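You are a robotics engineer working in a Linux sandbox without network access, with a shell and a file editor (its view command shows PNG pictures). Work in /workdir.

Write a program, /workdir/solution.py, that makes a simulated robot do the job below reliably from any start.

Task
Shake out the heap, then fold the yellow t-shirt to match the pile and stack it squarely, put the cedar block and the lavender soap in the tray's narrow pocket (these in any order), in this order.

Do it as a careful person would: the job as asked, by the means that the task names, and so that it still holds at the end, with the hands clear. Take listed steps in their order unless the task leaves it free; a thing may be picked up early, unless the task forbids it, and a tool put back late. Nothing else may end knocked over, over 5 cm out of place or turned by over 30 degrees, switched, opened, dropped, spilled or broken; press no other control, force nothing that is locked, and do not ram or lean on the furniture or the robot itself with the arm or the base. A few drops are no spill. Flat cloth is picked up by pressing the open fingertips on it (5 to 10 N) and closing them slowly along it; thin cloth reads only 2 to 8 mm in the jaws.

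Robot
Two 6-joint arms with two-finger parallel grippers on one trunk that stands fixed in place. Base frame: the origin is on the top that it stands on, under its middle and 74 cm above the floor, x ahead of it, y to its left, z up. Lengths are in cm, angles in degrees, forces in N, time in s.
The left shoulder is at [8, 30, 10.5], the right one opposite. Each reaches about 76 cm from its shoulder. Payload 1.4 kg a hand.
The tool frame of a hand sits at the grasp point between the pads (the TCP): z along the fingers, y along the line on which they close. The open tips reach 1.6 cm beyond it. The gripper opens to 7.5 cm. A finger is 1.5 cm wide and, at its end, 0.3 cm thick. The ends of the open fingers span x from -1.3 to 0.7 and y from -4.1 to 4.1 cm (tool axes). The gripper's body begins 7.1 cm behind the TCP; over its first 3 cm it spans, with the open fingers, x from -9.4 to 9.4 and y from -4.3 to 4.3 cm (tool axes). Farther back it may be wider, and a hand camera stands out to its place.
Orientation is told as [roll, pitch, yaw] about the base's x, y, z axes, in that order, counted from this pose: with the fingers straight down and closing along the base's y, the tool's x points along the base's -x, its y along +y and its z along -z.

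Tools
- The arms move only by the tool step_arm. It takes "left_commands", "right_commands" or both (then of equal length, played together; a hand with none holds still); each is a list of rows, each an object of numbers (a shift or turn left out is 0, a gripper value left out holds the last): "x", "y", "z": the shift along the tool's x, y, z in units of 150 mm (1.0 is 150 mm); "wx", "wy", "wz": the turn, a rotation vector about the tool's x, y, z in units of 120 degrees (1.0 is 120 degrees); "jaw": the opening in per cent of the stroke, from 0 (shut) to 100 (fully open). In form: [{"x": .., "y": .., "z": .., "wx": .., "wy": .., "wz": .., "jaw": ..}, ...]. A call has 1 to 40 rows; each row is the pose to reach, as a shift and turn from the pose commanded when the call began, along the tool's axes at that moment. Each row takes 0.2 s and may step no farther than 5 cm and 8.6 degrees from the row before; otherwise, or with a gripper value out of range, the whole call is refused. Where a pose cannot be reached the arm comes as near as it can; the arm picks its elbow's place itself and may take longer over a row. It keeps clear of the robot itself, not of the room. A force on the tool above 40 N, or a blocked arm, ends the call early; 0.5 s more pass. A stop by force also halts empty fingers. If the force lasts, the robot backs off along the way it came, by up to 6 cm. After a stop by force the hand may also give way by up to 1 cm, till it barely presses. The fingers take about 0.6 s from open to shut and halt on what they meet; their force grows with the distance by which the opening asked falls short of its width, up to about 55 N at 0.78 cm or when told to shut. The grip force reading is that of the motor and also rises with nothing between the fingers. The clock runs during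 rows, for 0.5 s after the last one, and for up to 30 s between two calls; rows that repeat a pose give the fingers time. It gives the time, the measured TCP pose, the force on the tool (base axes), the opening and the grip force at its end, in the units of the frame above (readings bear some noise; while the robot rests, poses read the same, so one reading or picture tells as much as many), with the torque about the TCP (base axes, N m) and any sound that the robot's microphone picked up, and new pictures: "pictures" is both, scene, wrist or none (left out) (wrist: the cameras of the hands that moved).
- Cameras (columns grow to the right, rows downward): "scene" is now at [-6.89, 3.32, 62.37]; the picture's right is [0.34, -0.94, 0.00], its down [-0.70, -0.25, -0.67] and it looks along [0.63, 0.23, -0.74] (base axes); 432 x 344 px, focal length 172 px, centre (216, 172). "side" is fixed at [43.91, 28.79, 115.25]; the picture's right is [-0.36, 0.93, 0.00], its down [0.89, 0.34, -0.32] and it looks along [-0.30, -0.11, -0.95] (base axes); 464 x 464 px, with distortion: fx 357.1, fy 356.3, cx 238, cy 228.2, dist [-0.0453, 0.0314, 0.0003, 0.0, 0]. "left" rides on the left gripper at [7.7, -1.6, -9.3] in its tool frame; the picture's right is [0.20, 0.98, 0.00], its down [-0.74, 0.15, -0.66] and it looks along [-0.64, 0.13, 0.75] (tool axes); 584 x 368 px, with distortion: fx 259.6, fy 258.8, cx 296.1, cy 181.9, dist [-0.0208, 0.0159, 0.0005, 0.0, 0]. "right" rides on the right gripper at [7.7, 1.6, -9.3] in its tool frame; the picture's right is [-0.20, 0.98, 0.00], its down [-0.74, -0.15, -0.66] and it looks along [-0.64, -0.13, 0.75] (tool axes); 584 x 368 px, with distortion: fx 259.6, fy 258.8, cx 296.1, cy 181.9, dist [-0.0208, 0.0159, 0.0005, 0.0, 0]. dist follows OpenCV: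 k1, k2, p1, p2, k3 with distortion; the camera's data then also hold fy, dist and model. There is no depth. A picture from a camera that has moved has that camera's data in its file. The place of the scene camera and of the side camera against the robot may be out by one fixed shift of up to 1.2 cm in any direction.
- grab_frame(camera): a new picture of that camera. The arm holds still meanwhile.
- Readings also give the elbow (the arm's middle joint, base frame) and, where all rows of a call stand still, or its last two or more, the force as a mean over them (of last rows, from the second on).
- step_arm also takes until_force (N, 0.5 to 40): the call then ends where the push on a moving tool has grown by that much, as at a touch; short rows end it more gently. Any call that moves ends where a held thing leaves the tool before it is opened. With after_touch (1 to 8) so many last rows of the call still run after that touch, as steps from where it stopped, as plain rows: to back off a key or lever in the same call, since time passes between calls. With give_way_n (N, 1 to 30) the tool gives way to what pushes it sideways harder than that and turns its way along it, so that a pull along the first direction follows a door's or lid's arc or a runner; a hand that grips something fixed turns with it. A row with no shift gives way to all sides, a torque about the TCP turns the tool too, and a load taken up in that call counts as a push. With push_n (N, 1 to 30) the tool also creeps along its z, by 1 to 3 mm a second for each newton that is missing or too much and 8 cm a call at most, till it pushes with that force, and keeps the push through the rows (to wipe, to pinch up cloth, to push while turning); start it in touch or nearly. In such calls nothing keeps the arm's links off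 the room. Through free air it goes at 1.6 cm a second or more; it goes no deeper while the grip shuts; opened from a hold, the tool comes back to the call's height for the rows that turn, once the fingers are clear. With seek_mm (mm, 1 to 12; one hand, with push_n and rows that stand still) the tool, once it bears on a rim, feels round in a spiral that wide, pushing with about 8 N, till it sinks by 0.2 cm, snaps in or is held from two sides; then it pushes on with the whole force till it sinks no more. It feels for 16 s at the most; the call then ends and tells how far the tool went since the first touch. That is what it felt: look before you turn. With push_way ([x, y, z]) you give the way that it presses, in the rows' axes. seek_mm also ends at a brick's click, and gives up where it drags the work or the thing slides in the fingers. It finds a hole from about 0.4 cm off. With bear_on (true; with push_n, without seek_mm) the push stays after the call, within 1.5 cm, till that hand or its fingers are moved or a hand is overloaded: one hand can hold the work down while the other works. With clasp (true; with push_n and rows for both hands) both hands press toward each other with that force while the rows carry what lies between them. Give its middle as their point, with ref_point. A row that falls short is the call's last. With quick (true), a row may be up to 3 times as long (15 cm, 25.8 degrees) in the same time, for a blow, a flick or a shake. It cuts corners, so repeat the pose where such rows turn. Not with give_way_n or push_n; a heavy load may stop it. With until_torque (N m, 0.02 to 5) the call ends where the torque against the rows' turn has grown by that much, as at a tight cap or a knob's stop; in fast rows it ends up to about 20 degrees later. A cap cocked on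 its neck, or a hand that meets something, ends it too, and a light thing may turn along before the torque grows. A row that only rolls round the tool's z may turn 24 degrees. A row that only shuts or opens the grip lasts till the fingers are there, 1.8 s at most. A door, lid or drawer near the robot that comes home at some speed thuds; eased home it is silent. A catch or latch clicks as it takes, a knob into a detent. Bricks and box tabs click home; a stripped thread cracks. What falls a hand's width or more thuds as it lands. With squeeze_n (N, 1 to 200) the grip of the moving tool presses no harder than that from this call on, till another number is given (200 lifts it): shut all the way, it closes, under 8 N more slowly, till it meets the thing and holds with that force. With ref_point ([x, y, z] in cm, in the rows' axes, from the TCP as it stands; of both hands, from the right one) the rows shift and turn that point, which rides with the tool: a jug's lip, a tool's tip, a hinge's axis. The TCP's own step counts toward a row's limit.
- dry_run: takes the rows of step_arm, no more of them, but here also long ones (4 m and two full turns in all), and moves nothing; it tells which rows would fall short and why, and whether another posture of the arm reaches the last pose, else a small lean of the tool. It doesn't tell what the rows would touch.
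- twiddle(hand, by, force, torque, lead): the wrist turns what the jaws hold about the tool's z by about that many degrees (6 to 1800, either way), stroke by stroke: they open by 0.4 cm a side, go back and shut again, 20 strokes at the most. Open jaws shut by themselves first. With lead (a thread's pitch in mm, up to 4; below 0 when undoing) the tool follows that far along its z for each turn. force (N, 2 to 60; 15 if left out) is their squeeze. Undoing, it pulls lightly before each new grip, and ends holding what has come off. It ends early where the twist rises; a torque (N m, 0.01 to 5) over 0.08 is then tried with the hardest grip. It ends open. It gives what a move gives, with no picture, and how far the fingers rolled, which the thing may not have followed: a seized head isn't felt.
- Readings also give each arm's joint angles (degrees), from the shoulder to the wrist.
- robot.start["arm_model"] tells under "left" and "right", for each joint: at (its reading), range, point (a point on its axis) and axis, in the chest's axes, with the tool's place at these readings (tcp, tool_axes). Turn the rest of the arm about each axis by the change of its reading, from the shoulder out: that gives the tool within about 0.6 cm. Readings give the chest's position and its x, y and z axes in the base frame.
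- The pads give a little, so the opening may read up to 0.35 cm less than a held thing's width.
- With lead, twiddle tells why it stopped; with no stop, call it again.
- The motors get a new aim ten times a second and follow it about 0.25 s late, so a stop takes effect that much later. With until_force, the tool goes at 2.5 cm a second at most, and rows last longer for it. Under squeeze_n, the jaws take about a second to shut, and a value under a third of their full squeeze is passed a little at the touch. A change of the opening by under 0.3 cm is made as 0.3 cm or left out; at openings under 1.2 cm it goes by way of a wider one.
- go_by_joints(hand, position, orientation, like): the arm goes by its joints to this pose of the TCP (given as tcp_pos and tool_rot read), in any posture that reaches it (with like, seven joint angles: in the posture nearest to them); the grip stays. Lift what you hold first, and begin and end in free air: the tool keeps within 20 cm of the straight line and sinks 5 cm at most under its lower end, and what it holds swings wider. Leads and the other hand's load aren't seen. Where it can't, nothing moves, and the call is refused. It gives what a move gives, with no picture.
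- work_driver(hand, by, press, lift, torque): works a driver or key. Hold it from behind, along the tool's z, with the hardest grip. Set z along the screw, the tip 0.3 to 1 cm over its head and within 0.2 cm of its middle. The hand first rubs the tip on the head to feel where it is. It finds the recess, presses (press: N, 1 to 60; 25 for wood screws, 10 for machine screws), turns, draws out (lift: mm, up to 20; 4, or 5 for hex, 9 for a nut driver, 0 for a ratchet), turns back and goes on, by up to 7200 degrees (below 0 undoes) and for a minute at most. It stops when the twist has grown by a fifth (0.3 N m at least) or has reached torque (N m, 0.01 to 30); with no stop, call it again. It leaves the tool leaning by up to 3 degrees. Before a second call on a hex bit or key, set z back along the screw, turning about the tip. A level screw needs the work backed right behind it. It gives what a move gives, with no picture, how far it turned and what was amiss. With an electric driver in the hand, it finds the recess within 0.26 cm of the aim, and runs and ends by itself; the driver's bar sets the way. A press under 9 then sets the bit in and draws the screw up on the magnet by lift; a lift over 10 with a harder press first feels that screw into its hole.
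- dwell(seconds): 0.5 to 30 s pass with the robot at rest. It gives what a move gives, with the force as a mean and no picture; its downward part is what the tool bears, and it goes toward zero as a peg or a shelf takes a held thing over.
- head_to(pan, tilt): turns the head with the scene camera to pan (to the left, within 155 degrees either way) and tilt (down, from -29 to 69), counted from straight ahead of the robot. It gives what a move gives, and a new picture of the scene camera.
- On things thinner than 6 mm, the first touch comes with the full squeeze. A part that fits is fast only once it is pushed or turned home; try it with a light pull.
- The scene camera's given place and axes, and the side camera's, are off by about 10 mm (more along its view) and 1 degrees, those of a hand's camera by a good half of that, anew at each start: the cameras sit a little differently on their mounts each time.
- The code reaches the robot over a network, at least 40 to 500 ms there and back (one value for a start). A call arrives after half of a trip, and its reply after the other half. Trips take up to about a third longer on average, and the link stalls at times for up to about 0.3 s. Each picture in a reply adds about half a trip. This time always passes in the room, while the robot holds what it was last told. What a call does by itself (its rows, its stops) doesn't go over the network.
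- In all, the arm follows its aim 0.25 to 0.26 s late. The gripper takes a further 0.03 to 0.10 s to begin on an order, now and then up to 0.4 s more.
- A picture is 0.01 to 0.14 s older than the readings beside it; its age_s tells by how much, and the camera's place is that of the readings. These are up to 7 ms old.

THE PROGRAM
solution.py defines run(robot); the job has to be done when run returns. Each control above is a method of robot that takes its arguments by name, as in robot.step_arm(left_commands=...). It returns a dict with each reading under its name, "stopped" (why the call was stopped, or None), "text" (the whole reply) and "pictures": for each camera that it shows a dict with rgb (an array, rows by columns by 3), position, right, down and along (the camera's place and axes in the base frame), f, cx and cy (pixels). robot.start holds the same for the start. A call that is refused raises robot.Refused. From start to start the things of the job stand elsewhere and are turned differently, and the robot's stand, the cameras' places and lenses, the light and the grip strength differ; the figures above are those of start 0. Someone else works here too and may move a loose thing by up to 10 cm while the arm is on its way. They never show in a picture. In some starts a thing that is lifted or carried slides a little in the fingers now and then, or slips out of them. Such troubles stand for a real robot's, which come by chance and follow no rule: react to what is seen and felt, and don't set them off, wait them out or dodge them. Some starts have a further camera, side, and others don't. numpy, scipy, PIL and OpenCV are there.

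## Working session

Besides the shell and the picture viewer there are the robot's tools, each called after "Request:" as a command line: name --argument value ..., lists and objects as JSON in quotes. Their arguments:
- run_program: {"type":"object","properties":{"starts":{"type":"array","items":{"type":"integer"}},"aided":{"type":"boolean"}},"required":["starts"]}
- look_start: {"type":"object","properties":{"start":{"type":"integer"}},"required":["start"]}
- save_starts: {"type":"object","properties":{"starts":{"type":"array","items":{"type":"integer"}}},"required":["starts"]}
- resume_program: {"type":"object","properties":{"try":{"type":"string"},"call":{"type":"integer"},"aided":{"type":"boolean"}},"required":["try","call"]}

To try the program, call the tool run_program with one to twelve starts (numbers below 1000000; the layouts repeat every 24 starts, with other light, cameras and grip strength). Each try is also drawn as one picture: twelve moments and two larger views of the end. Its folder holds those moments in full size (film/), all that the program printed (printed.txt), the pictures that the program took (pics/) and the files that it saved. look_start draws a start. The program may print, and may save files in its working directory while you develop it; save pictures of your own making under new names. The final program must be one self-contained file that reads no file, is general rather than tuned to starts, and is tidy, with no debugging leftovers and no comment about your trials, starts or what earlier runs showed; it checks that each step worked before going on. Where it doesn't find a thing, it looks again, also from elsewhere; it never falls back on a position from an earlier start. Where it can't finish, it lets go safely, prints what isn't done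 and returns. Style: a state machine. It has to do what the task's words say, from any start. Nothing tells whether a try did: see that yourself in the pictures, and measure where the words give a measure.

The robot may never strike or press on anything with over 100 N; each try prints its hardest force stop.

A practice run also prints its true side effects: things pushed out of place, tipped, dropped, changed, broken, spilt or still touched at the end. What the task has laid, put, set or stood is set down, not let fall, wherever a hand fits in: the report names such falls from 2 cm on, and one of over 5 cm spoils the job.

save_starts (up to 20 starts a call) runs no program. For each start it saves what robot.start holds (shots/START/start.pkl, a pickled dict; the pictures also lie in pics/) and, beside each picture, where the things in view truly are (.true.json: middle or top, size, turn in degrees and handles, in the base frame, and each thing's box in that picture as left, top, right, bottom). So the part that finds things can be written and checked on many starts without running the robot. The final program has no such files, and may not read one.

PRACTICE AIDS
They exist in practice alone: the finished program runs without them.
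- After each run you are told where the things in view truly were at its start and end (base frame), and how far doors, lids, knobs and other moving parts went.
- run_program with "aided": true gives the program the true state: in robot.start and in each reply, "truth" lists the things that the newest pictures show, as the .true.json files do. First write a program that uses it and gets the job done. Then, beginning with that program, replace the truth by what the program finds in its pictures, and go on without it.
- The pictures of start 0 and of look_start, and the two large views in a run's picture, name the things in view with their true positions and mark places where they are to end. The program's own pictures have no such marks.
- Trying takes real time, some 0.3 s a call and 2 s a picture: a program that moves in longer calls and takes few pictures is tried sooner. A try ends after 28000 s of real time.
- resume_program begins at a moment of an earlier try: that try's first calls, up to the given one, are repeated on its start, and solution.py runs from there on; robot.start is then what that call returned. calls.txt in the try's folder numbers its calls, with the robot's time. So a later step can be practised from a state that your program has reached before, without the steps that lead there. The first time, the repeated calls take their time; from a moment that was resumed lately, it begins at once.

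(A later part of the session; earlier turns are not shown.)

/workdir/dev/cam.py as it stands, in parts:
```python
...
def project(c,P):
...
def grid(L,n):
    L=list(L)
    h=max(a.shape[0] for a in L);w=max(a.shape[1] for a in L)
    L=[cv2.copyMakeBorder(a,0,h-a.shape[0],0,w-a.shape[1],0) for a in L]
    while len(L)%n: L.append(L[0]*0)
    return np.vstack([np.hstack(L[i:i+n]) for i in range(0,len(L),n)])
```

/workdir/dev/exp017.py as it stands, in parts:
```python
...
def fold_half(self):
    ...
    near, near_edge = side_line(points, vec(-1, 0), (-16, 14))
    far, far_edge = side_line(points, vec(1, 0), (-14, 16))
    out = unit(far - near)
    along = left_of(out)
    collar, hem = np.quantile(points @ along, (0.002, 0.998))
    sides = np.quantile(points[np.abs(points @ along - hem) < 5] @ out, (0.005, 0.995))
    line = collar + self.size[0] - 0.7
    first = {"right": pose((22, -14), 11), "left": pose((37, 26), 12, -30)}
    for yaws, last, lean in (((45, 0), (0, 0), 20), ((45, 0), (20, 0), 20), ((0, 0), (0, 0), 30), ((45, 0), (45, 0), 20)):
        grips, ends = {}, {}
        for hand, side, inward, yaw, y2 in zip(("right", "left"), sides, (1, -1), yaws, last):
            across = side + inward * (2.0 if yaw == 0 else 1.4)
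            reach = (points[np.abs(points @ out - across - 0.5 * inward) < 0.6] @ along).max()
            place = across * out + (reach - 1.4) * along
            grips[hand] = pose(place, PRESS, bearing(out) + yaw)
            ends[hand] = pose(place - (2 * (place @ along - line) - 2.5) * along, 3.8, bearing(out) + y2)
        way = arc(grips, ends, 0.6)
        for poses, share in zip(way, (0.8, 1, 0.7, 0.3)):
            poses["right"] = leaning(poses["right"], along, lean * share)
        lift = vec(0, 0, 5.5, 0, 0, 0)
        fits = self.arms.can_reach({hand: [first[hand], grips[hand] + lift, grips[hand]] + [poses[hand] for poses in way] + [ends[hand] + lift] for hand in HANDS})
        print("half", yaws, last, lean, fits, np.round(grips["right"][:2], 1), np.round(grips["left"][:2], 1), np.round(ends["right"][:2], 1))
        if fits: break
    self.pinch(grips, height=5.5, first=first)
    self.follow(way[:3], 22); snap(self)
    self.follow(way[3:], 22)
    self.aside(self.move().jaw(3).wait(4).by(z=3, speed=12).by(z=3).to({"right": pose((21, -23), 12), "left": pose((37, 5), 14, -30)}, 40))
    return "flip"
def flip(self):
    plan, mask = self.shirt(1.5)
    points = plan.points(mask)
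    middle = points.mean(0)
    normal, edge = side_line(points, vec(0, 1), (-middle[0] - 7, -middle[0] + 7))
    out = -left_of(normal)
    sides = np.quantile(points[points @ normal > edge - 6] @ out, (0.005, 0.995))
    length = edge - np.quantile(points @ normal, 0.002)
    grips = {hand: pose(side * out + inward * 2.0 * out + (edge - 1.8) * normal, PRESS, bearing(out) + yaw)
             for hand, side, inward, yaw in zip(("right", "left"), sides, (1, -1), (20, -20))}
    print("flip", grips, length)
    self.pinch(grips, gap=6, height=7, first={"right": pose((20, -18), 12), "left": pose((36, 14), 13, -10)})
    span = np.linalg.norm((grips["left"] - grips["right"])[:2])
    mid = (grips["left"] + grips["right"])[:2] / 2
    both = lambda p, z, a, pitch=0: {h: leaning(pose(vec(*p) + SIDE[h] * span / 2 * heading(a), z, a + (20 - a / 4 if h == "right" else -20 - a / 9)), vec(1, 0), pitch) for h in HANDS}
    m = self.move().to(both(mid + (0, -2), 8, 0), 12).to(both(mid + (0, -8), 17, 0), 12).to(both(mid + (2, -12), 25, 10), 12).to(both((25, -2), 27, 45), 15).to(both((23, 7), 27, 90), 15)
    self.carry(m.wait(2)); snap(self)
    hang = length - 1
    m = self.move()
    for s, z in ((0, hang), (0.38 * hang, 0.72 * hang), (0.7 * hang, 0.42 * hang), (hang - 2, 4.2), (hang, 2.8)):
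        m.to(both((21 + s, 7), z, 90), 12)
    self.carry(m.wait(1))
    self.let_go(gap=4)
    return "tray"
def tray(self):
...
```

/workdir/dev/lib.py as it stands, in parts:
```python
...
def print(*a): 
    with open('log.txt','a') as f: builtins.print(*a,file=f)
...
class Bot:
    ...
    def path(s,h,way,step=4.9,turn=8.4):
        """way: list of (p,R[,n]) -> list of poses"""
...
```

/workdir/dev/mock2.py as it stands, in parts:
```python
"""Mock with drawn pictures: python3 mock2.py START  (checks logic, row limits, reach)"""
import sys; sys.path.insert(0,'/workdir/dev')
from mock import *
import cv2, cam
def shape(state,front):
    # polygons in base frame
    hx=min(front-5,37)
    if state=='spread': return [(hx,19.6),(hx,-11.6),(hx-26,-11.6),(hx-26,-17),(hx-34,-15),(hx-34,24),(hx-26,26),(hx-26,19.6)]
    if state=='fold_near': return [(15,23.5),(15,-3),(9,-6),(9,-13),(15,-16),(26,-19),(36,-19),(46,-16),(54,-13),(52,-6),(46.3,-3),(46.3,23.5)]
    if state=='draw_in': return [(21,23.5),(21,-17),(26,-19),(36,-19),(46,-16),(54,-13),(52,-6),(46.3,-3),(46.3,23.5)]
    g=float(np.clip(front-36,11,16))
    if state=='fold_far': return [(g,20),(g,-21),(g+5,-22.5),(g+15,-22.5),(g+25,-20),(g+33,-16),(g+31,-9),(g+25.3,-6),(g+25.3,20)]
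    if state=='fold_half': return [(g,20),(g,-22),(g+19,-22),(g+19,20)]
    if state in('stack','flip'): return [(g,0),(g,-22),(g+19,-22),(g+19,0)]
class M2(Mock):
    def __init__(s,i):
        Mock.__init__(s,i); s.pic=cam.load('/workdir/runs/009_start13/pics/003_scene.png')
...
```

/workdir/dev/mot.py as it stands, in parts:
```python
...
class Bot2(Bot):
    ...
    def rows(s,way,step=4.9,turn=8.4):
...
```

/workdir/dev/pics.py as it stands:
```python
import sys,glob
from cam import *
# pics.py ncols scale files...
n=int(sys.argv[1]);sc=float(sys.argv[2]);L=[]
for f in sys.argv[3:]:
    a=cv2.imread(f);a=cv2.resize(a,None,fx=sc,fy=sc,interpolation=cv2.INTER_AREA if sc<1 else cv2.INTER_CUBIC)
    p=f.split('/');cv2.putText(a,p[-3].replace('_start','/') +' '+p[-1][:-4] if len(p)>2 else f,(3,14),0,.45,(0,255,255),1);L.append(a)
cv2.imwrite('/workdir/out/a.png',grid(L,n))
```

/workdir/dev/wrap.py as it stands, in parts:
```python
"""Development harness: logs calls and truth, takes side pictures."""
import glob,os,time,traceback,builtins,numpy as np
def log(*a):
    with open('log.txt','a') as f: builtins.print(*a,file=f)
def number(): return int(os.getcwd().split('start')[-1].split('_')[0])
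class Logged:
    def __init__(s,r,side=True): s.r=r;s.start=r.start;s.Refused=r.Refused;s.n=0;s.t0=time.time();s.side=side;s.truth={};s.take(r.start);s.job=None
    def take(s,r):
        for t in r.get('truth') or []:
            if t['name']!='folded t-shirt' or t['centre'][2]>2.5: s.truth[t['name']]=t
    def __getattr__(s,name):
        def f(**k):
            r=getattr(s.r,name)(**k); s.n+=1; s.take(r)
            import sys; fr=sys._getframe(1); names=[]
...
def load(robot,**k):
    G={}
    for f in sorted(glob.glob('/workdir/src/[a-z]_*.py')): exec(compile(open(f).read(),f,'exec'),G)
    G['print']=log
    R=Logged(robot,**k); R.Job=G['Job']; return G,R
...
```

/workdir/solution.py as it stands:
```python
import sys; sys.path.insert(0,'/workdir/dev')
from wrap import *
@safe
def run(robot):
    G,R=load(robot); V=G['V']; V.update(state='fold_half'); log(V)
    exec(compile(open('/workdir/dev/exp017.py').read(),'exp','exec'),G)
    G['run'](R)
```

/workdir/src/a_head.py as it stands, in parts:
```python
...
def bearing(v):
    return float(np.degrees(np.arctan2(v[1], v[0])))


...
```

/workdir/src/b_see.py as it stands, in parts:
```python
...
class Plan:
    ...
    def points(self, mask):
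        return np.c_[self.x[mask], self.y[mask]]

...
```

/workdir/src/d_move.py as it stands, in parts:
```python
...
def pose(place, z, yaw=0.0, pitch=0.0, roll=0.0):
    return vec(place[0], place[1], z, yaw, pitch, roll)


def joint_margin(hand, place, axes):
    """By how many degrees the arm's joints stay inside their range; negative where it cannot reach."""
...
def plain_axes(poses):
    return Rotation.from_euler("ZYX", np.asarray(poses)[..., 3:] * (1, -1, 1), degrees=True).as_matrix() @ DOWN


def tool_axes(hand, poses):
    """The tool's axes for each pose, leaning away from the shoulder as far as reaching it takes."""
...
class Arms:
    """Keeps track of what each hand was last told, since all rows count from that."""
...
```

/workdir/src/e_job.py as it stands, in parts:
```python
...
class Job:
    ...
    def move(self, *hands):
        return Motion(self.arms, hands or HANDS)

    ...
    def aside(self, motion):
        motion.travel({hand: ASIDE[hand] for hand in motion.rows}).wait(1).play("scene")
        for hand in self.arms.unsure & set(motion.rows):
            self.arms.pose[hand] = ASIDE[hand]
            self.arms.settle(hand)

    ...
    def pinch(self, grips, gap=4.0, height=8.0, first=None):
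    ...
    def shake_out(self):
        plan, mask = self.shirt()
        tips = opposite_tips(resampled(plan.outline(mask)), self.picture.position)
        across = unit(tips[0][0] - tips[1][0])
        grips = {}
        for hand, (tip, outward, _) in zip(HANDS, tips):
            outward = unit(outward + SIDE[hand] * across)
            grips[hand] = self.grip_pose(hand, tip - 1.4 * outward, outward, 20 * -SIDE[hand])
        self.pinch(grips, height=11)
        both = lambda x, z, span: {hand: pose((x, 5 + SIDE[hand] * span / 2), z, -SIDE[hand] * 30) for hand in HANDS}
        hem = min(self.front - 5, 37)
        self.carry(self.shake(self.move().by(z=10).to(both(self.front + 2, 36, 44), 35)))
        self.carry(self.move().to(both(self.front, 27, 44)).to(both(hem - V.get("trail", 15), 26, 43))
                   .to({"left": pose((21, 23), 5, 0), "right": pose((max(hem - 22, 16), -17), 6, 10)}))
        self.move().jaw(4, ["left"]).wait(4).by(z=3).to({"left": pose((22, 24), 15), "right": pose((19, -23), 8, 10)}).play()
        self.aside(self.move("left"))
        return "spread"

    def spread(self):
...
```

Request:
resume_program --try "015_start196" --call 71 --aided true

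```text
start 196: the program ran to its end; ended at 170 s after 9 calls; force stops 1, the hardest at 40 N; side effects: tee is still touched; picture: runs/017_start196/film.png
truly, at the start (base frame, cm): yellow t-shirt middle [24.5, 0.6, 3.2], its own corners (two of the hem, then the upper outer ends) [[31.5, 4.3, 0.1], [25.3, 0.6, 0.1], [15.9, 7.5, 0.1], [32.7, -4.1, 0.1]], the middle of its top edge [16.0, -0.8, 0.5], 21% lying open; cedar block middle [32.2, -18.3, 1.0], turned 82.0 degrees; tray's narrow pocket top [9.9, 58.2, 0.4], turned 90.0 degrees; lavender soap middle [24.0, -23.9, 1.0], turned 102.0 degrees; folded t-shirt middle [27.5, 58.3, 3.6], turned 90.0 degrees; folded t-shirt middle [26.7, 58.2, 1.5], turned 89.0 degrees; drawer tray middle [24.1, 58.1, 1.3], turned 90.0 degrees
truly, at the end (base frame, cm): yellow t-shirt middle [20.9, -5.5, 0.7], its own corners (two of the hem, then the upper outer ends) [[17.6, 15.5, 0.6], [24.6, 17.3, 1.5], [16.4, -16.1, 2.3], [23.3, -17.4, 0.7]], the middle of its top edge [21.6, -24.8, 0.2], 52% lying open; cedar block middle [36.2, -34.8, 1.0], turned 93.0 degrees; tray's narrow pocket top [9.9, 58.2, 0.4], turned 90.0 degrees; lavender soap middle [26.2, -35.0, 1.0], turned 109.0 degrees; folded t-shirt middle [26.7, 58.2, 1.5], turned 89.0 degrees; drawer tray middle [24.1, 58.1, 1.3], turned 90.0 degrees; folded t-shirt middle [27.5, 58.3, 3.6], turned 90.0 degrees
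EXC Trouble('the hands did not get to the shirt')
```

```bash
cd /workdir; cut -c1-330 runs/017_start196/log.txt | head -20; cd dev; python3 pics.py 2 1.4 ../runs/017_start196/film/10*.png ../runs/017_start196/film/11*.png
```

```text
{'state': 'fold_half'}
[1] step survey t=161.3 real=2 | l [24.1,42.0,15.5] [0,-1,0] F[2,0,2] o3.01 g0 | r [24.1,-42.0,15.4] [0,0,0] F[2,0,2] o2.98 g0
[2] go_b survey t=162.3 real=2 | l [24.0,42.0,15.3] [0,0,0] F[2,0,0] o3.01 g0
[3] go_b survey t=163.3 real=3 | r [23.9,-42.0,15.1] [0,0,0] F[1,0,1] o2.98 g0
[4] head survey t=164.5 real=5
   dry left : row 6, 7, 10 (row 6:  the other arm; short by 3.6 cm and 1.0 degrees; another posture of the arm reache / right : row 10 (row 10:  the other arm; short by 3.4 cm and 0.0 degrees; another posture of the arm reaches th
half (45, 0) (0, 0) 20 False [13.1 15.2] [27.5 16.2] [ 13.8 -18.6]
   dry left : row 10 (row 10:  the other arm; short by 1.2 cm and 1.0 degrees; another posture of the arm reaches the / right : row 10 (row 10:  the other arm; short by 2.1 cm and 0.0 degrees; another posture of the arm reaches th
half (45, 0) (20, 0) 20 False [13.1 15.2] [27.5 16.2] [ 13.8 -18.6]
   dry left : row 4, 7, 8, 9 (row 4:  the other arm; short by 6.4 cm and 0.0 degrees; another posture of the arm reac / right : row 8, 9 (row 8:  the other arm; short by 2.3 cm and 3.0 degrees; another posture of the arm reaches t
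half (0, 0) (0, 0) 30 False [13.7 15.2] [27.5 16.2] [ 14.4 -18.6]
half (45, 0) (45, 0) 20 True [13.1 15.2] [27.5 16.2] [ 13.8 -18.6]
[9] step fold_half/pinch t=169.4 real=15 STOP:stopped in row 13 (left hand): the force on the tool passed its limit at 40 N (the readings are from after the stop) (hand on the other arm); the commanded pose is now the measured one | l [26.0,21.3,2.1] [8,5,-13] F[1,0,0] o4.0 g0 | r [14.3,10.7,3.9] [-6,6,44] F[0,0,0] o3.98 g0
   > stops so far: 1, the hardest at 40 N
   > stopped in row 13 (left hand): the force on the tool passed its limit at 40 N (the readings are from after the stop) (hand on the other arm); the commanded pose is now the measured one
Traceback (most recent call last):
  File "/workdir/dev/wrap.py", line 42, in g
    try: f(robot)
         ~^^^^^^^
  File "solution.py", line 7, in run
```

View /workdir/out/a.png

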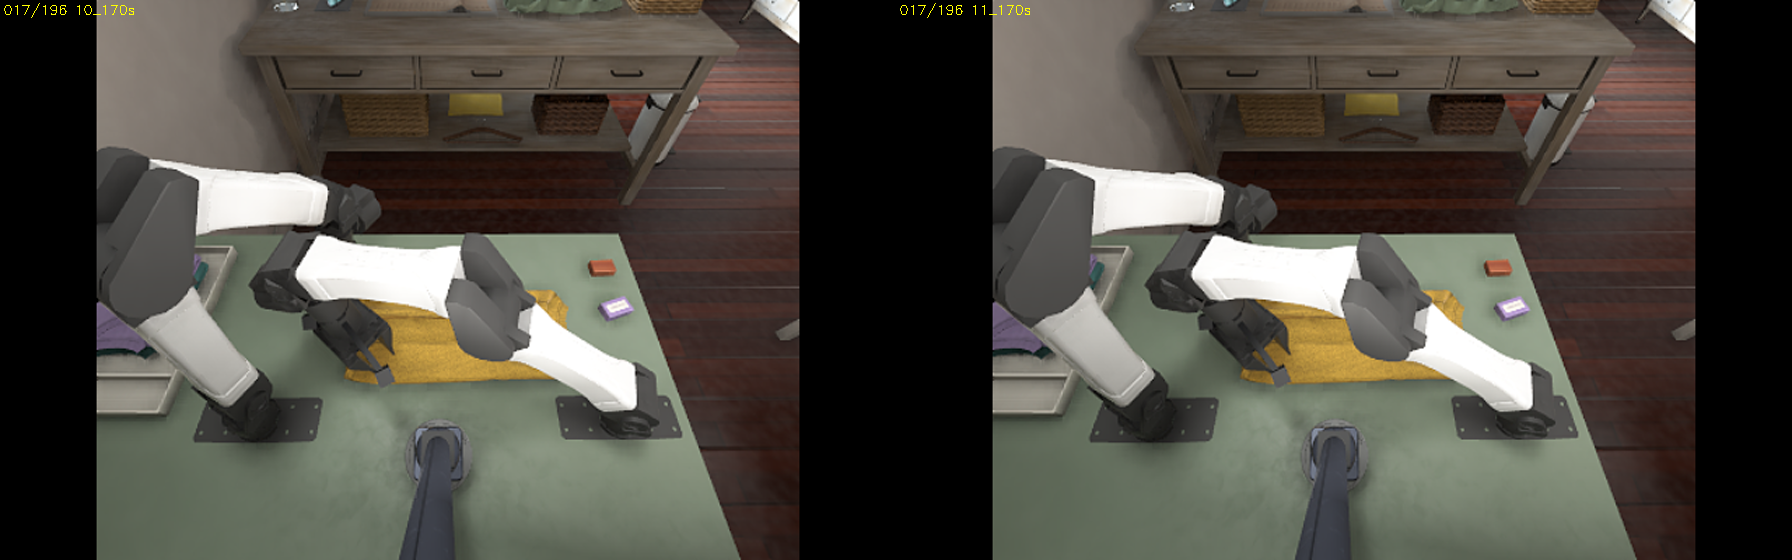

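```bash
cd /workdir; cat dev/kin.py | head -64; python3 - <<'E'
import pickle
s=pickle.load(open('/workdir/shots/4/start.pkl','rb'))
import pprint; print(s['arm_model']['left'])
E
```

```text
import numpy as np, pickle
from scipy.spatial.transform import Rotation as Rot
R0=np.diag([-1.,1,-1])
def rpy(r,p,y): return Rot.from_euler('xyz',[r,p,y],degrees=True).as_matrix()@R0
def torpy(R): return Rot.from_matrix(R@R0).as_euler('xyz',degrees=True)
IDX=[0,1,3,4,5,6]
class Arm:
    def __init__(s,m,chest=(0,0,10.5)):
        s.q0=np.array(m['at'])[IDX];s.rng=np.array(m['range'])[IDX]
        s.pt=np.array(m['point'])[IDX]+chest;a=np.array(m['axis'])[IDX];s.ax=a/np.linalg.norm(a,axis=1)[:,None]
        s.tcp=np.array(m['tcp'])+chest;u,_,v=np.linalg.svd(np.array(m['tool_axes']).T);s.R=u@v
    def fk(s,q):
        R=np.eye(3);t=np.zeros(3);P=[];A=[]
        for i in range(6):
            P.append(R@s.pt[i]+t);A.append(R@s.ax[i])
            Ri=Rot.from_rotvec(s.ax[i]*np.radians(q[i]-s.q0[i])).as_matrix()
            t=t+R@(s.pt[i]-Ri@s.pt[i]);R=R@Ri
        return R@s.tcp+t,R@s.R,np.array(P),np.array(A)
    def ik(s,p,R,q=None,n=60,m=1.0):
        q=s.q0.copy() if q is None else np.array(q,float)
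        for _ in range(n):
            t,Rc,P,A=s.fk(q)
            e=np.r_[p-t,20*Rot.from_matrix(R@Rc.T).as_rotvec()]
            if np.linalg.norm(e)<.02: break
            J=np.vstack([np.cross(A,t-P).T,20*A.T])
            d=J.T@np.linalg.solve(J@J.T+2*np.eye(6),e)
            d*=min(1,.4/np.abs(d).max())
            q=np.clip(q+np.degrees(d),s.rng[:,0]+m,s.rng[:,1]-m)
        return q,np.linalg.norm(e)
s0=pickle.load(open('/workdir/shots/0/start.pkl','rb'))
ARM={h:Arm(s0['arm_model'][h]) for h in('left','right')}
LO=np.array([-148,-88,2,-88,2,-118.]);HI=np.array([173,118,175,88,178,118.])
def cik(h,p,R):
    '''closed form; joint angles as read, or None'''
    sg=1 if h=='left' else -1
    W=np.asarray(p,float)-4.4*R[:,0]-16.63*R[:,2]-[6,30*sg,10.5]
    a=np.arctan2(W[1],W[0]);e=np.array([np.cos(a),np.sin(a),0]);n=np.array([-e[1],e[0],0])
    z=R[:,2];s=np.arctan2(z@e,z[2]);s=s+2*np.pi if s<-np.pi/2 else s
    d=np.array([np.sin(s),np.cos(s)]);w=np.array([W@e-2,W[2]])-7.4*d
    c=(w@w-26.4**2-25.22**2)/(2*26.4*25.22)
    if abs(c)>1: return None
    b=np.arccos(c);q2=np.arctan2(w[0],w[1])-np.arctan2(25.22*np.sin(b),26.4+25.22*c)
    x0=e*np.cos(s)-np.array([0,0,np.sin(s)])
    roll=np.arctan2(R[:,0]@np.cross(z,x0),R[:,0]@x0)
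    q=np.degrees([-sg*a,q2,b,s-q2-b,np.pi/2+sg*np.arcsin(z@n),-sg*roll])
    return q+[0,0,13.77,-13.77,0,0]
def margin(h,p,R):
    q=cik(h,p,R)
    return -99 if q is None else min((q-LO).min(),(HI-q).min(),q[2]-24)
def lean(h,p,R,t):
    d=np.asarray(p,float)[:2]-[6,30 if h=='left' else -30];d/=np.linalg.norm(d)
    return Rot.from_rotvec(np.radians(t)*np.array([d[1],-d[0],0])).as_matrix()@R
def easy(h,p,R,m=4):
    for t in range(0,130,2):
        if margin(h,p,lean(h,p,R,t))>=m: return lean(h,p,R,t)
    return R
if __name__=='__main__':
    a=ARM['left']
    print(a.fk([29.5,7.5,87.0,85.6,89.7,29.3])[0])
    # reach map in the arm's plane: radial distance r from (6,30), z, pitch
    for pitch in (0,-20,-45,-70,-90,-110):
        print('pitch',pitch)
        for z in (0,10,20,30,40,50,60,70):
            print('%3d'%z,''.join('#' if a.ik(np.array([6+r,30,z]),rpy(0,pitch,0))[1]<.1 else '.' for r in range(0,80,4)))
{'at': [0.48, 25.29, 0.0, 76.52, 79.54, 89.5, 0.65], 'range': [[-148.0, 173.0], [-88.0, 118.0], [0.0, 0.0], [2.0, 175.0], [-88.0, 88.0], [2.0, 178.0], [-118.0, 118.0]], 'point': [[6.0, 30.0, -4.09], [8.0, 29.98, 0.0], [8.0, 29.98, 0.0], [19.28, 29.89, 23.87], [44.49, 29.68, 24.73], [48.26, 29.65, 17.24], [44.23, 29.65, 13.81]], 'axis': [[0.0, 0.0, -1.0], [0.0083, 1.0, 0.0], [0.0, 0.0, 0.0], [0.0083, 1.0, 0.0], [0.0083, 1.0, 0.0], [0.9997, -0.0083, -0.0236], [0.0236, 0.0085, 0.9997]], 'slides': [False, False, False, False, False, False, False], 'tcp': [39.52, 29.53, 0.82], 'tool_axes': [[-0.9997, -0.003, 0.0237], [-0.0032, 1.0, -0.0084], [-0.0236, -0.0085, -0.9997]]}
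```

```bash
cd /workdir/dev; cat > body.py <<'E'
"""Sphere model of an arm, from the tool's pose."""
import numpy as np
SH={'left':np.array([6,30,10.5]),'right':np.array([6,-30,10.5])}
def spheres(h,p,R):
    sg=1 if h=='left' else -1
    x,y,z=R.T; W=p-4.4*x-16.63*z; w=W-SH[h]; a=np.arctan2(w[1],w[0]); e=np.array([np.cos(a),np.sin(a),0]); up=np.array([0,0,1.]); n=np.cross(up,e)
    s=np.arctan2(z@e,z[2]); s=s+2*np.pi if s<-np.pi/2 else s
    d=np.sin(s)*e+np.cos(s)*up; J4=W-7.4*d; J2=SH[h]+2*e; v=J4-J2
    c=np.clip((v@v-26.4**2-25.22**2)/(2*26.4*25.22),-1,1); b=np.arccos(c); q2=np.arctan2(v@e,v[2])-np.arctan2(25.22*np.sin(b),26.4+25.22*c)
    E=J2+26.4*(np.sin(q2)*e+np.cos(q2)*up); f=(J4-E)/25.22; fu=np.cross(f,n)
    L=[]
    def seg(a,b,r0,r1,k,name): L.extend((a+(b-a)*t,r0+(r1-r0)*t,name) for t in np.linspace(0,1,k))
    seg(SH[h]-7*up,J2,4.2,5,2,'base'); seg(J2+(E-J2)*.2,J2+(E-J2)*.85,3.3,3.3,6,'upper'); seg(E,E+5*fu+2*f,4.9,4.6,2,'elbow')
    seg(E+5*fu+6*f,J4,3.3,3.3,7,'fore'); seg(J4,J4,4.0,4.0,1,'j4'); seg(W,W+1.2*x,3.8,3.6,2,'wrist')
    seg(p-13.5*z,p-10*z,3.6,3.6,2,'motor'); seg(p-8.5*z-2.2*y,p-8.5*z+2.2*y,2.9,2.9,2,'rail'); seg(p-5*z,p,2.6,1.2,3,'fingers')
    cam=p+7.7*x-sg*1.6*y-9.3*z; seg(cam,cam+.5*x-.6*z,2,2,1,'camera'); seg(p-13*z+3*x,cam-1.5*z,1.1,1.1,3,'rod')
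    return L
if __name__=='__main__':
    from cam import *; import kin
    out=[]
    def draw(f,poses,crop,sc):
        c=load('/workdir/runs/'+f); im=cv2.resize(c['rgb'][:,:,::-1],None,fx=sc,fy=sc,interpolation=cv2.INTER_CUBIC)
        im=np.clip(255*(im/255.)**.6,0,255).astype(np.uint8)
        for h,(p,r) in poses.items():
            for q,rad,nm in spheres(h,np.array(p,float),kin.rpy(*r)):
                uv=project(c,q); dist=(q-c['position'])@np.array(c['along'])
                if dist>3: cv2.circle(im,tuple(((uv+.5)*sc).astype(int)),int(c['f']*rad/dist*sc),(0,0,255) if nm in('camera','rod') else (255,120,0),1)
        out.append(im[int(crop[0]*sc):int(crop[1]*sc),int(crop[2]*sc):int(crop[3]*sc)])
    P={'left':((20.8,-2,8.5),(-1,0,1))}
    draw('016_start196/pics/102_scene.png',P,(60,290,0,300),2.5)
    c=load('/workdir/runs/016_start196/pics/103_side.png'); u,v=project(c,[20,10,20]).astype(int)
    draw('016_start196/pics/103_side.png',P,(v-90,v+90,u-115,u+115),3.2)
    cv2.imwrite('/workdir/out/a.png',grid(out,2))
E
python3 body.py
```

```text
(no output)
```

View /workdir/out/a.png

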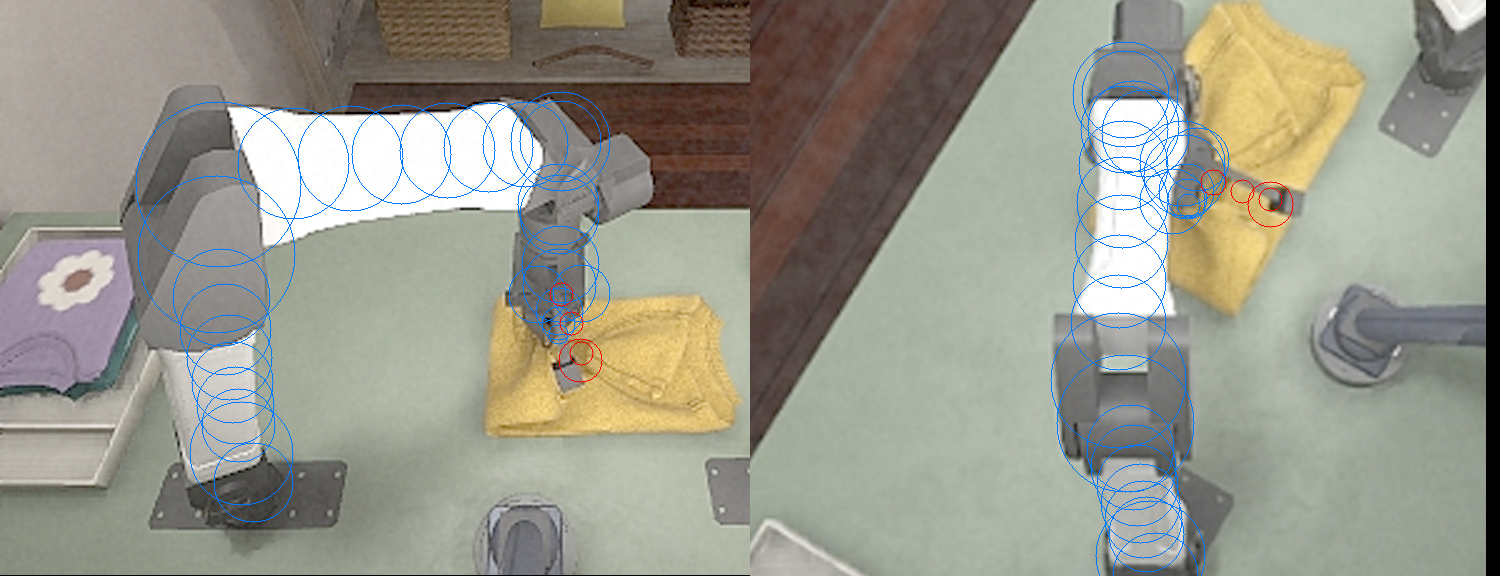

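```bash
cd /workdir/dev; python3 - <<'E'
s=open('body.py').read()
a=s.index("    seg(E+5*fu+6*f,J4"); b=s.index("    return L")
s=s[:a]+'''    ax5=np.cross(n,d); ax5=ax5*np.sign(ax5@np.cross(n,d)); out=-ax5
    seg(E+5*fu+6*f,J4,3.4,3.3,7,'fore'); seg(J4,J4,4.0,4.0,1,'j4'); seg(W,W+6*out,3.6,3.5,3,'wrist')
    b0=p-4.4*x
    seg(b0-13.5*z,b0-10.5*z,3.5,3.6,2,'motor'); seg(b0-8.3*z-2.0*y,b0-8.3*z+2.0*y,3.0,3.0,2,'rail'); seg(b0-8.3*z-2.5*x,b0-8.3*z+2.5*x,2.8,2.8,2,'rail'); seg(p-5*z-2.5*x,p,2.8,1.2,3,'fingers')
    cam=p+7.7*x-sg*1.6*y-9.3*z; seg(cam,cam+.5*x-.6*z,1.9,1.9,1,'camera'); seg(p-9*z,cam,1.1,1.1,4,'rod')
'''+s[b:]
a=s.index("    P={'left'")
s=s[:a]+'''    import glob
    P={'left':((18.4,18.7,2.7),(-1,0,-11)),'right':((9.4,-10.9,2.7),(0,-1,70))}
    f=[x for x in sorted(glob.glob('/workdir/runs/015_start196/pics/06[5-9]_scene.png'))][-1]
    draw(f.split('runs/')[1],P,(60,290,60,400),2.4)
    c=load('/workdir/runs/015_start196/pics/069_side.png'); u,v=project(c,[15,0,20]).astype(int)
    draw('015_start196/pics/069_side.png',P,(max(v-130,0),v+130,u-150,u+150),2.3)
    P={'left':((20.8,-2,8.5),(-1,0,1))}
    draw('016_start196/pics/102_scene.png',P,(60,290,0,300),2.4)
    c=load('/workdir/runs/016_start196/pics/103_side.png'); u,v=project(c,[20,10,20]).astype(int)
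    draw('016_start196/pics/103_side.png',P,(v-110,v+60,u-100,u+100),3.2)
    cv2.imwrite('/workdir/out/a.png',grid(out,2))
'''
open('body.py','w').write(s)
E
python3 body.py
```

```text
(no output)
```

View /workdir/out/a.png

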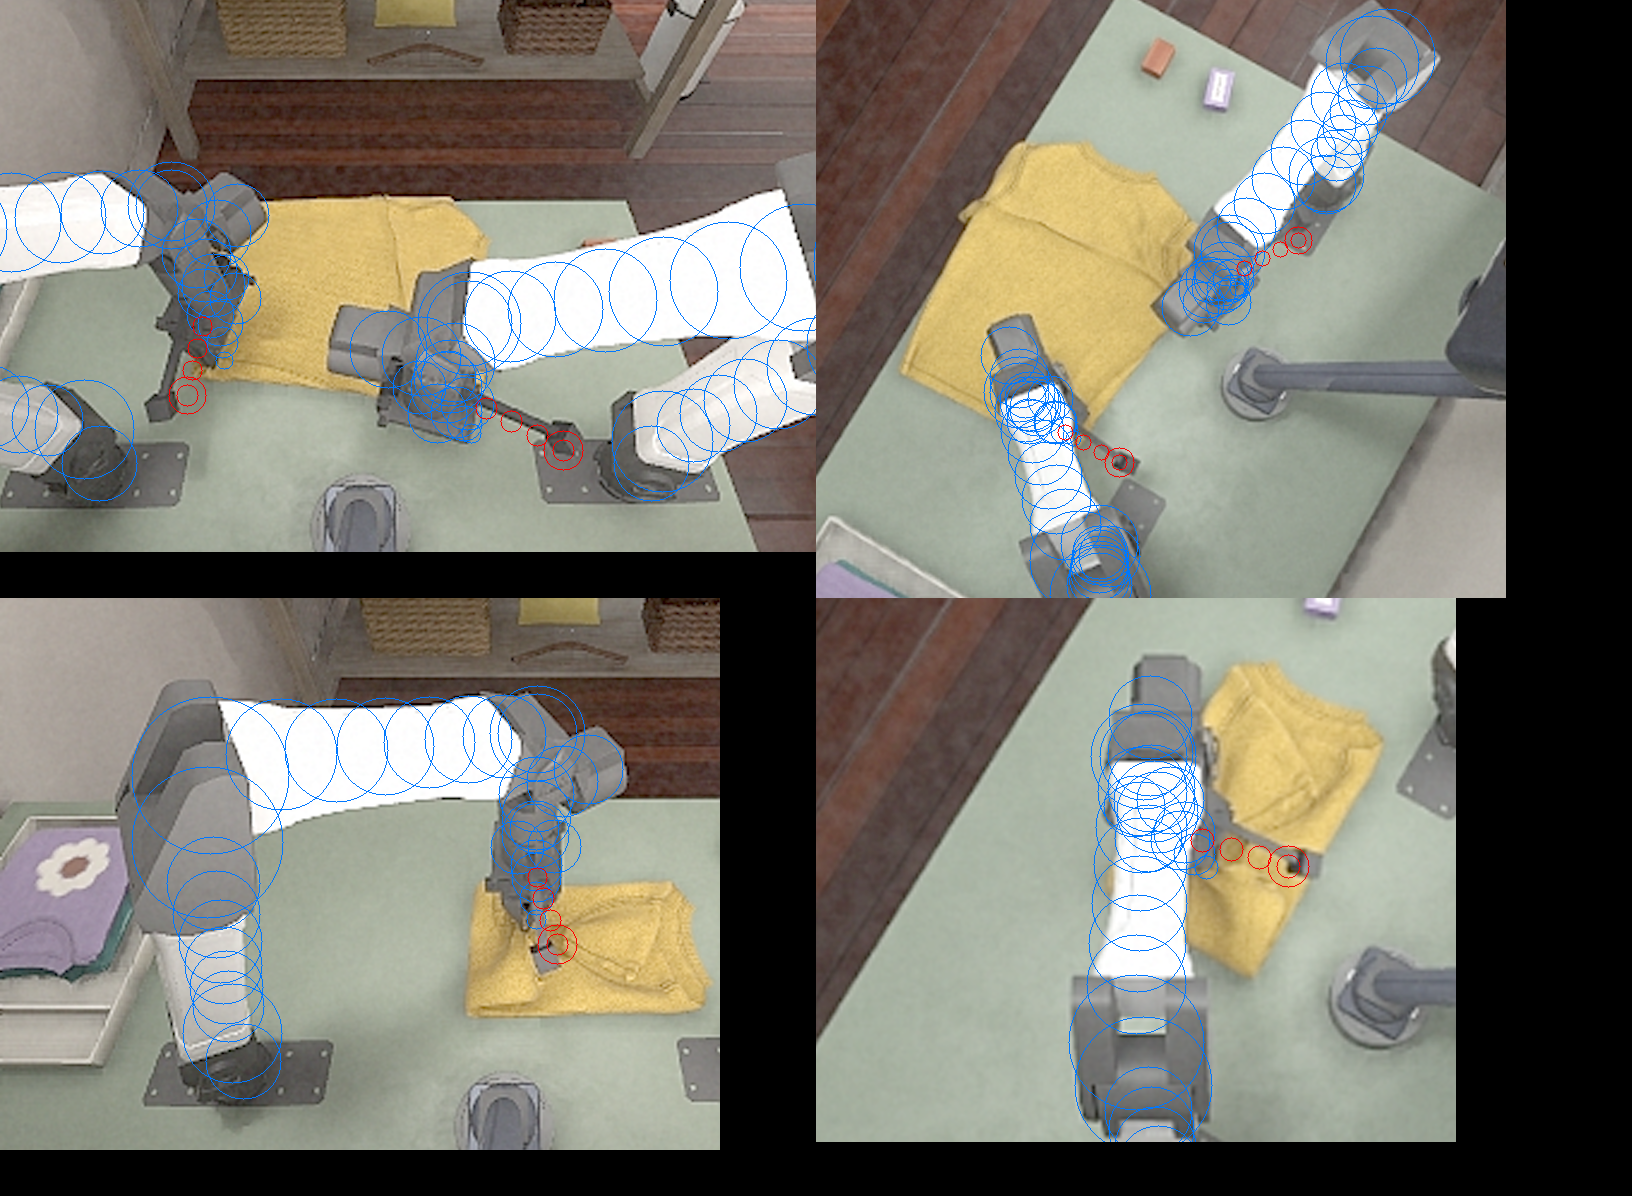

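```bash
cd /workdir/dev; python3 - <<'E'
s=open('body.py').read()
s=s.replace("W+6*out,3.6,3.5,3","W+7*out,3.6,3.6,3").replace("cam=p+7.7*x-sg*1.6*y-9.3*z; seg(cam,cam+.5*x-.6*z,1.9,1.9,1,'camera')","cam=p+8.4*x-9.7*z; seg(cam,cam,2.4,2.4,1,'camera')")
open('body.py','w').write(s)
E
cat > G.py <<'E'
import glob,numpy as np
G={}
for f in sorted(glob.glob('/workdir/src/[a-z]_*.py')): exec(compile(open(f).read(),f,'exec'),G)
globals().update({k:v for k,v in G.items() if not k.startswith('__')})
from body import spheres
POLE=np.array([[0,0,z] for z in range(0,60,3)],float)
def arm(h,q,auto=True):
    q=np.array(q,float); R=(tool_axes(h,q[None]) if auto else plain_axes(q[None]))[0]; S=spheres(h,q[:3],R)
    C=np.array([s[0] for s in S]); r=np.array([s[1] for s in S]); N=np.array([s[2] for s in S])
    hand=np.isin(N,['motor','rail','fingers','camera','rod','wrist']); own=np.isin(N,['base','upper'])
    me=(np.linalg.norm(C[hand][:,None]-C[own],axis=-1)-r[hand][:,None]-r[own]).min()
    pole=(np.linalg.norm(C[:,None]-POLE,axis=-1)-r[:,None]-3).min()
    return dict(C=C,r=r,N=N,own=min(me,pole),jm=float(joint_margin(h,q[:3],R)),lean=np.degrees(np.arccos(-R[2,2])),q=q,R=R)
def gap(a,b,name=False):
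    D=np.linalg.norm(a['C'][:,None]-b['C'],axis=-1)-a['r'][:,None]-b['r']; i,j=np.unravel_index(D.argmin(),D.shape)
    return (round(D.min(),1),str(a['N'][i]),str(b['N'][j])) if name else D.min()
E
cat > t_two.py <<'E'
from G import *
print('crash',gap(arm('left',(27.5,16.2,2,1,0,0)),arm('right',(13.1,15.2,2,46,0,0)),1))
print('284',gap(arm('left',(30.7,17.8,2,0,0,0)),arm('right',(13.2,17.8,2,45,0,0)),1))
for h,p in(('left',(11,16,2,0,0,0)),('left',(13,24,2,0,0,0)),('left',(22,24,2,-30,0,0)),('left',(10,4,2,0,0,0)),('left',(16,24,2,-90,0,0)),('left',(19,20,2,-60,0,0)),('left',(15,20,2,30,0,0)),('right',(21,-34,5,0,0,0))): print(h,p,round(arm(h,p)['own'],1))
for y in (16,12,6,-4,-14,-20,-24):
    A={(yaw,p):arm('left',(28.5,y,2,yaw,p,0)) for yaw in range(-105,76,15) for p in(-20,0,20)}
    B={(yaw,p):arm('right',(13.5,y,2,yaw,p,0)) for yaw in range(-45,106,15) for p in(-20,0,20)}
    A={k:v for k,v in A.items() if v['jm']>2.5 and v['own']>2}; B={k:v for k,v in B.items() if v['jm']>2.5 and v['own']>2}
    for lim,pl in((120,1),(46,1),(46,0),(16,1),(1,1)):
        r=sorted(((gap(a,b),ka,kb) for ka,a in A.items() for kb,b in B.items() if abs(ka[0])<lim and abs(kb[0])<lim and (pl or ka[1]==kb[1]==0)),reverse=True)[:2]
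        print(y,lim,pl,[(gap(A[ka],B[kb],1),ka,kb,round(B[kb]['own'])) for g,ka,kb in r])
E
python3 t_two.py | sed 's/np.float64//g'
```

```text
crash ((-3.1), 'camera', 'rail')
284 ((-0.4), 'camera', 'rail')
left (11, 16, 2, 0, 0, 0) 5.3
left (13, 24, 2, 0, 0, 0) -1.3
left (22, 24, 2, -30, 0, 0) -0.3
left (10, 4, 2, 0, 0, 0) -1.1
left (16, 24, 2, -90, 0, 0) 2.1
left (19, 20, 2, -60, 0, 0) 0.1
left (15, 20, 2, 30, 0, 0) 3.3
right (21, -34, 5, 0, 0, 0) -0.2
16 120 1 [(((4.3), 'rail', 'rail'), (75, -20), (15, 0), 6), (((4.1), 'rail', 'rail'), (75, -20), (30, 0), 5)]
16 46 1 [(((2.9), 'upper', 'wrist'), (45, 0), (45, 0), 5), (((2.8), 'camera', 'motor'), (45, -20), (15, 0), 6)]
16 46 0 [(((2.9), 'upper', 'wrist'), (45, 0), (45, 0), 5), (((2.4), 'camera', 'rail'), (45, 0), (30, 0), 5)]
16 16 1 [(((0.9), 'camera', 'motor'), (15, -20), (15, 0), 6), (((0.9), 'camera', 'motor'), (-15, -20), (-15, 0), 6)]
16 1 1 [(((-0.1), 'camera', 'rail'), (0, -20), (0, 0), 6), (((-2.0), 'camera', 'fingers'), (0, 20), (0, 20), 4)]
12 120 1 [(((6.5), 'upper', 'wrist'), (75, -20), (105, 20), 5), (((6.4), 'upper', 'wrist'), (75, -20), (90, 20), 5)]
12 46 1 [(((3.6), 'camera', 'motor'), (45, -20), (45, -20), 7), (((3.6), 'camera', 'rail'), (45, 0), (45, 0), 4)]
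12 46 0 [(((3.6), 'camera', 'rail'), (45, 0), (45, 0), 4), (((2.4), 'camera', 'rail'), (45, 0), (30, 0), 5)]
12 16 1 [(((1.3), 'upper', 'wrist'), (15, -20), (15, 20), 4), (((1.0), 'upper', 'wrist'), (15, -20), (0, 20), 4)]
12 1 1 [(((0.2), 'upper', 'wrist'), (0, -20), (0, 20), 4), (((-0.1), 'camera', 'rail'), (0, -20), (0, 0), 7)]
6 120 1 [(((8.0), 'camera', 'rail'), (75, -20), (90, 20), 6), (((7.9), 'fore', 'wrist'), (75, -20), (105, 20), 6)]
6 46 1 [(((4.1), 'camera', 'rail'), (45, -20), (45, 0), 2), (((3.8), 'camera', 'motor'), (30, -20), (45, -20), 5)]
6 46 0 [(((3.6), 'camera', 'rail'), (45, 0), (45, 0), 2), (((1.7), 'camera', 'wrist'), (-45, 0), (-30, 0), 7)]
6 16 1 [(((2.4), 'camera', 'rail'), (-15, -20), (-15, 20), 4), (((2.1), 'camera', 'rail'), (15, -20), (-15, 20), 4)]
6 1 1 [(((-0.1), 'camera', 'rail'), (0, -20), (0, 0), 2), (((-3.4), 'camera', 'fingers'), (0, 20), (0, 0), 2)]
-4 120 1 [(((8.7), 'camera', 'rail'), (60, -20), (90, 0), 6), (((7.5), 'camera', 'rail'), (45, -20), (90, 0), 6)]
-4 46 1 [(((4.8), 'camera', 'rail'), (45, -20), (30, 20), 5), (((4.8), 'camera', 'rail'), (45, -20), (45, 20), 7)]
-4 46 0 [(((3.6), 'camera', 'rail'), (45, 0), (45, 0), 7), (((2.4), 'camera', 'rail'), (45, 0), (30, 0), 5)]
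-4 16 1 [(((2.4), 'camera', 'rail'), (15, -20), (15, 20), 2), (((2.0), 'camera', 'rail'), (0, -20), (15, 20), 2)]
-4 1 1 [(((-4.0), 'camera', 'motor'), (0, -20), (0, -20), 4), (((-4.3), 'camera', 'motor'), (0, 0), (0, -20), 4)]
-14 120 1 [(((7.5), 'fore', 'j4'), (60, -20), (90, -20), 5), (((7.3), 'camera', 'motor'), (60, -20), (105, 20), 3)]
-14 46 1 [(((4.5), 'camera', 'rail'), (-45, -20), (0, 20), 7), (((4.5), 'camera', 'rail'), (-45, -20), (-30, 20), 4)]
-14 46 0 [(((3.0), 'wrist', 'wrist'), (-45, 0), (-45, 0), 5), (((2.7), 'wrist', 'wrist'), (-45, 0), (-30, 0), 6)]
-14 16 1 [(((2.3), 'camera', 'rail'), (-15, -20), (-15, 20), 6), (((1.7), 'camera', 'rail'), (-15, -20), (0, 20), 7)]
-14 1 1 [(((0.9), 'camera', 'rail'), (0, -20), (0, 20), 7), (((-0.8), 'camera', 'rail'), (0, -20), (0, 0), 7)]
-20 120 1 [(((5.8), 'camera', 'camera'), (45, -20), (105, -20), 2), (((5.5), 'camera', 'wrist'), (45, -20), (105, 20), 2)]
-20 46 1 [(((4.3), 'camera', 'rail'), (-45, 0), (0, 20), 2), (((3.7), 'camera', 'rail'), (45, -20), (0, 20), 2)]
-20 46 0 [(((-1.2), 'wrist', 'wrist'), (-45, 0), (-15, 0), 3), (((-1.5), 'camera', 'rail'), (-15, 0), (-15, 0), 3)]
-20 16 1 [(((2.9), 'camera', 'rail'), (-15, -20), (0, 20), 2), (((1.4), 'camera', 'rail'), (0, -20), (0, 20), 2)]
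-20 1 1 [(((1.4), 'camera', 'rail'), (0, -20), (0, 20), 2), (((-1.2), 'camera', 'motor'), (0, -20), (0, -20), 2)]
-24 120 1 []
-24 46 1 []
-24 46 0 []
-24 16 1 []
-24 1 1 []
```

```bash
cd /workdir
python3 - <<'E'
s=open('dev/exp017.py').read()
a=s.index('    for yaws, last, lean in'); b=s.index('    self.pinch(grips, height=5.5')
s=s[:a]+'''    grips, ends = {}, {}
    for hand, side, inward, yaw, y2, p2 in zip(("right", "left"), sides, (1, -1), (45, 45), (5, 45), (15, -20)):
        across = side + inward * 1.4
        reach = (points[np.abs(points @ out - across - 0.5 * inward) < 0.6] @ along).max()
        place = across * out + (reach - 1.4) * along
        grips[hand] = pose(place, PRESS, bearing(out) + yaw)
        ends[hand] = pose(place - (2 * (place @ along - line) - 2.5) * along, 3.8, bearing(out) + y2, p2)
    way = arc(grips, ends, 0.6)
    first = {"right": pose((18, -5), 11, 45), "left": pose((36, 22), 12, 45)}
'''+s[b:]
s=s.replace('(1, -1), (20, -20))}','(1, -1), (-30, -45))}').replace('a + (20 - a / 4 if h == "right" else -20 - a / 9)','a + (-30 + a / 6 if h == "right" else -45 + a / 9)')
s=s.replace('{"right": pose((20, -18), 12), "left": pose((36, 14), 13, -10)}','{"right": pose((19, -18), 12, -10), "left": pose((36, 14), 13, -45)}')
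s=s.replace('{"right": pose((21, -23), 12), "left": pose((37, 5), 14, -30)}','{"right": pose((21, -23), 12), "left": pose((37, 5), 14, 30)}')
s=s.replace('''    return "tray"''','''    return None''').replace('''    return None
Job.fold_half''','''    self.aside(self.move("left"))
    return "fold_half"
Job.fold_half''')
s+='''
import sys; sys.path.insert(0,'/workdir/dev')
from body import spheres as _sp
_step=Arms.step
def step(self, rows, **o):
    worst=(99,)
    for i in range(len(next(iter(rows.values())))):
        S=[_sp(h,*(rows[h][i][:2] if h in rows else self.aim[h])) for h in HANDS]
        C=[np.array([s[0] for s in x]) for x in S]; r=[np.array([s[1] for s in x]) for x in S]
        D=np.linalg.norm(C[0][:,None]-C[1],axis=-1)-r[0][:,None]-r[1]; a,b=np.unravel_index(D.argmin(),D.shape)
        worst=min(worst,(round(float(D.min()),1),i,S[0][a][2],S[1][b][2]))
    if worst[0]<4: print('   gap',worst)
    return _step(self,rows,**o)
Arms.step=step
'''
open('dev/exp017.py','w').write(s)
E
sed -i "s/state='fold_half'/state='tray'/" solution.py; python3 dev/mock2.py 2 | cut -c1-200;  grep -v shirt /tmp/mock_start2/log.txt | cut -c1-200 | tail -19
```

```text
mock time 46.5
   gap (1.4, 6, 'camera', 'rail')
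[16] step fold_half/pinch t=20.2 real=0 | l [33.3,18.6,0.7] [0,0,46] F[0,0,0] o0.5 g50 | r [17.1,18.4,0.7] [3,-4,46] F[0,-1,0] o0.5 g50
   gap (3.3, 2, 'fore', 'j4')
[17] step fold_half/follow/carry t=22.3 real=0 | l [33.5,1.8,13.1] [0,10,46] F[0,0,0] o0.5 g50 | r [17.3,1.6,13.1] [0,-8,26] F[0,-1,0] o0.5 g50
   gap (3.7, 1, 'camera', 'rail')
[20] step fold_half/follow/carry t=24.4 real=0 | l [33.7,-15.1,3.8] [-1,20,45] F[0,0,0] o0.5 g50 | r [17.5,-15.2,3.8] [0,-15,6] F[0,-1,0] o0.5 g50
   gap (1.7, 7, 'camera', 'wrist')
[21] step fold_half/aside t=28.1 real=1 | l [24.0,42.0,15.0] [0,0,0] F[0,0,0] o3.0 g50 | r [24.0,-42.0,15.0] [0,0,0] F[0,-1,0] o3.0 g50
flip {'right': array([ 17.41703496,  -2.16507223,   0.7       , -27.1328598 ,
         0.        ,   0.        ]), 'left': array([ 32.45056414,  -1.41215028,   0.7       , -42.1328598 ,
         0.        ,   0.        ])} 21.837935243850037
   gap (1.4, 5, 'camera', 'wrist')
[23] step flip/pinch t=32.2 real=1 | l [32.4,-1.4,0.7] [0,0,-42] F[0,0,0] o0.5 g50 | r [17.4,-2.2,0.7] [0,0,-27] F[0,-1,0] o0.5 g50
   gap (-0.6, 8, 'wrist', 'wrist')
[24] step flip/carry t=38.7 real=1 | l [23.0,14.5,27.0] [-25,3,54] F[0,0,0] o0.5 g50 | r [23.0,-0.5,27.0] [-7,-24,76] F[0,-1,0] o0.5 g50
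   gap (0.0, 8, 'camera', 'rail')
[27] step flip/carry t=43.0 real=1 | l [41.8,14.5,2.8] [0,0,55] F[0,0,0] o0.5 g50 | r [41.8,-0.5,2.8] [0,0,75] F[0,-1,0] o0.5 g50
   gap (-0.1, 6, 'camera', 'rail')
[28] step flip/let_go/aside t=46.5 real=1 | l [24.0,42.0,15.0] [0,0,0] F[0,0,0] o4.0 g50 | r [24.0,-42.0,15.0] [0,0,0] F[0,-1,0] o4.0 g50
```

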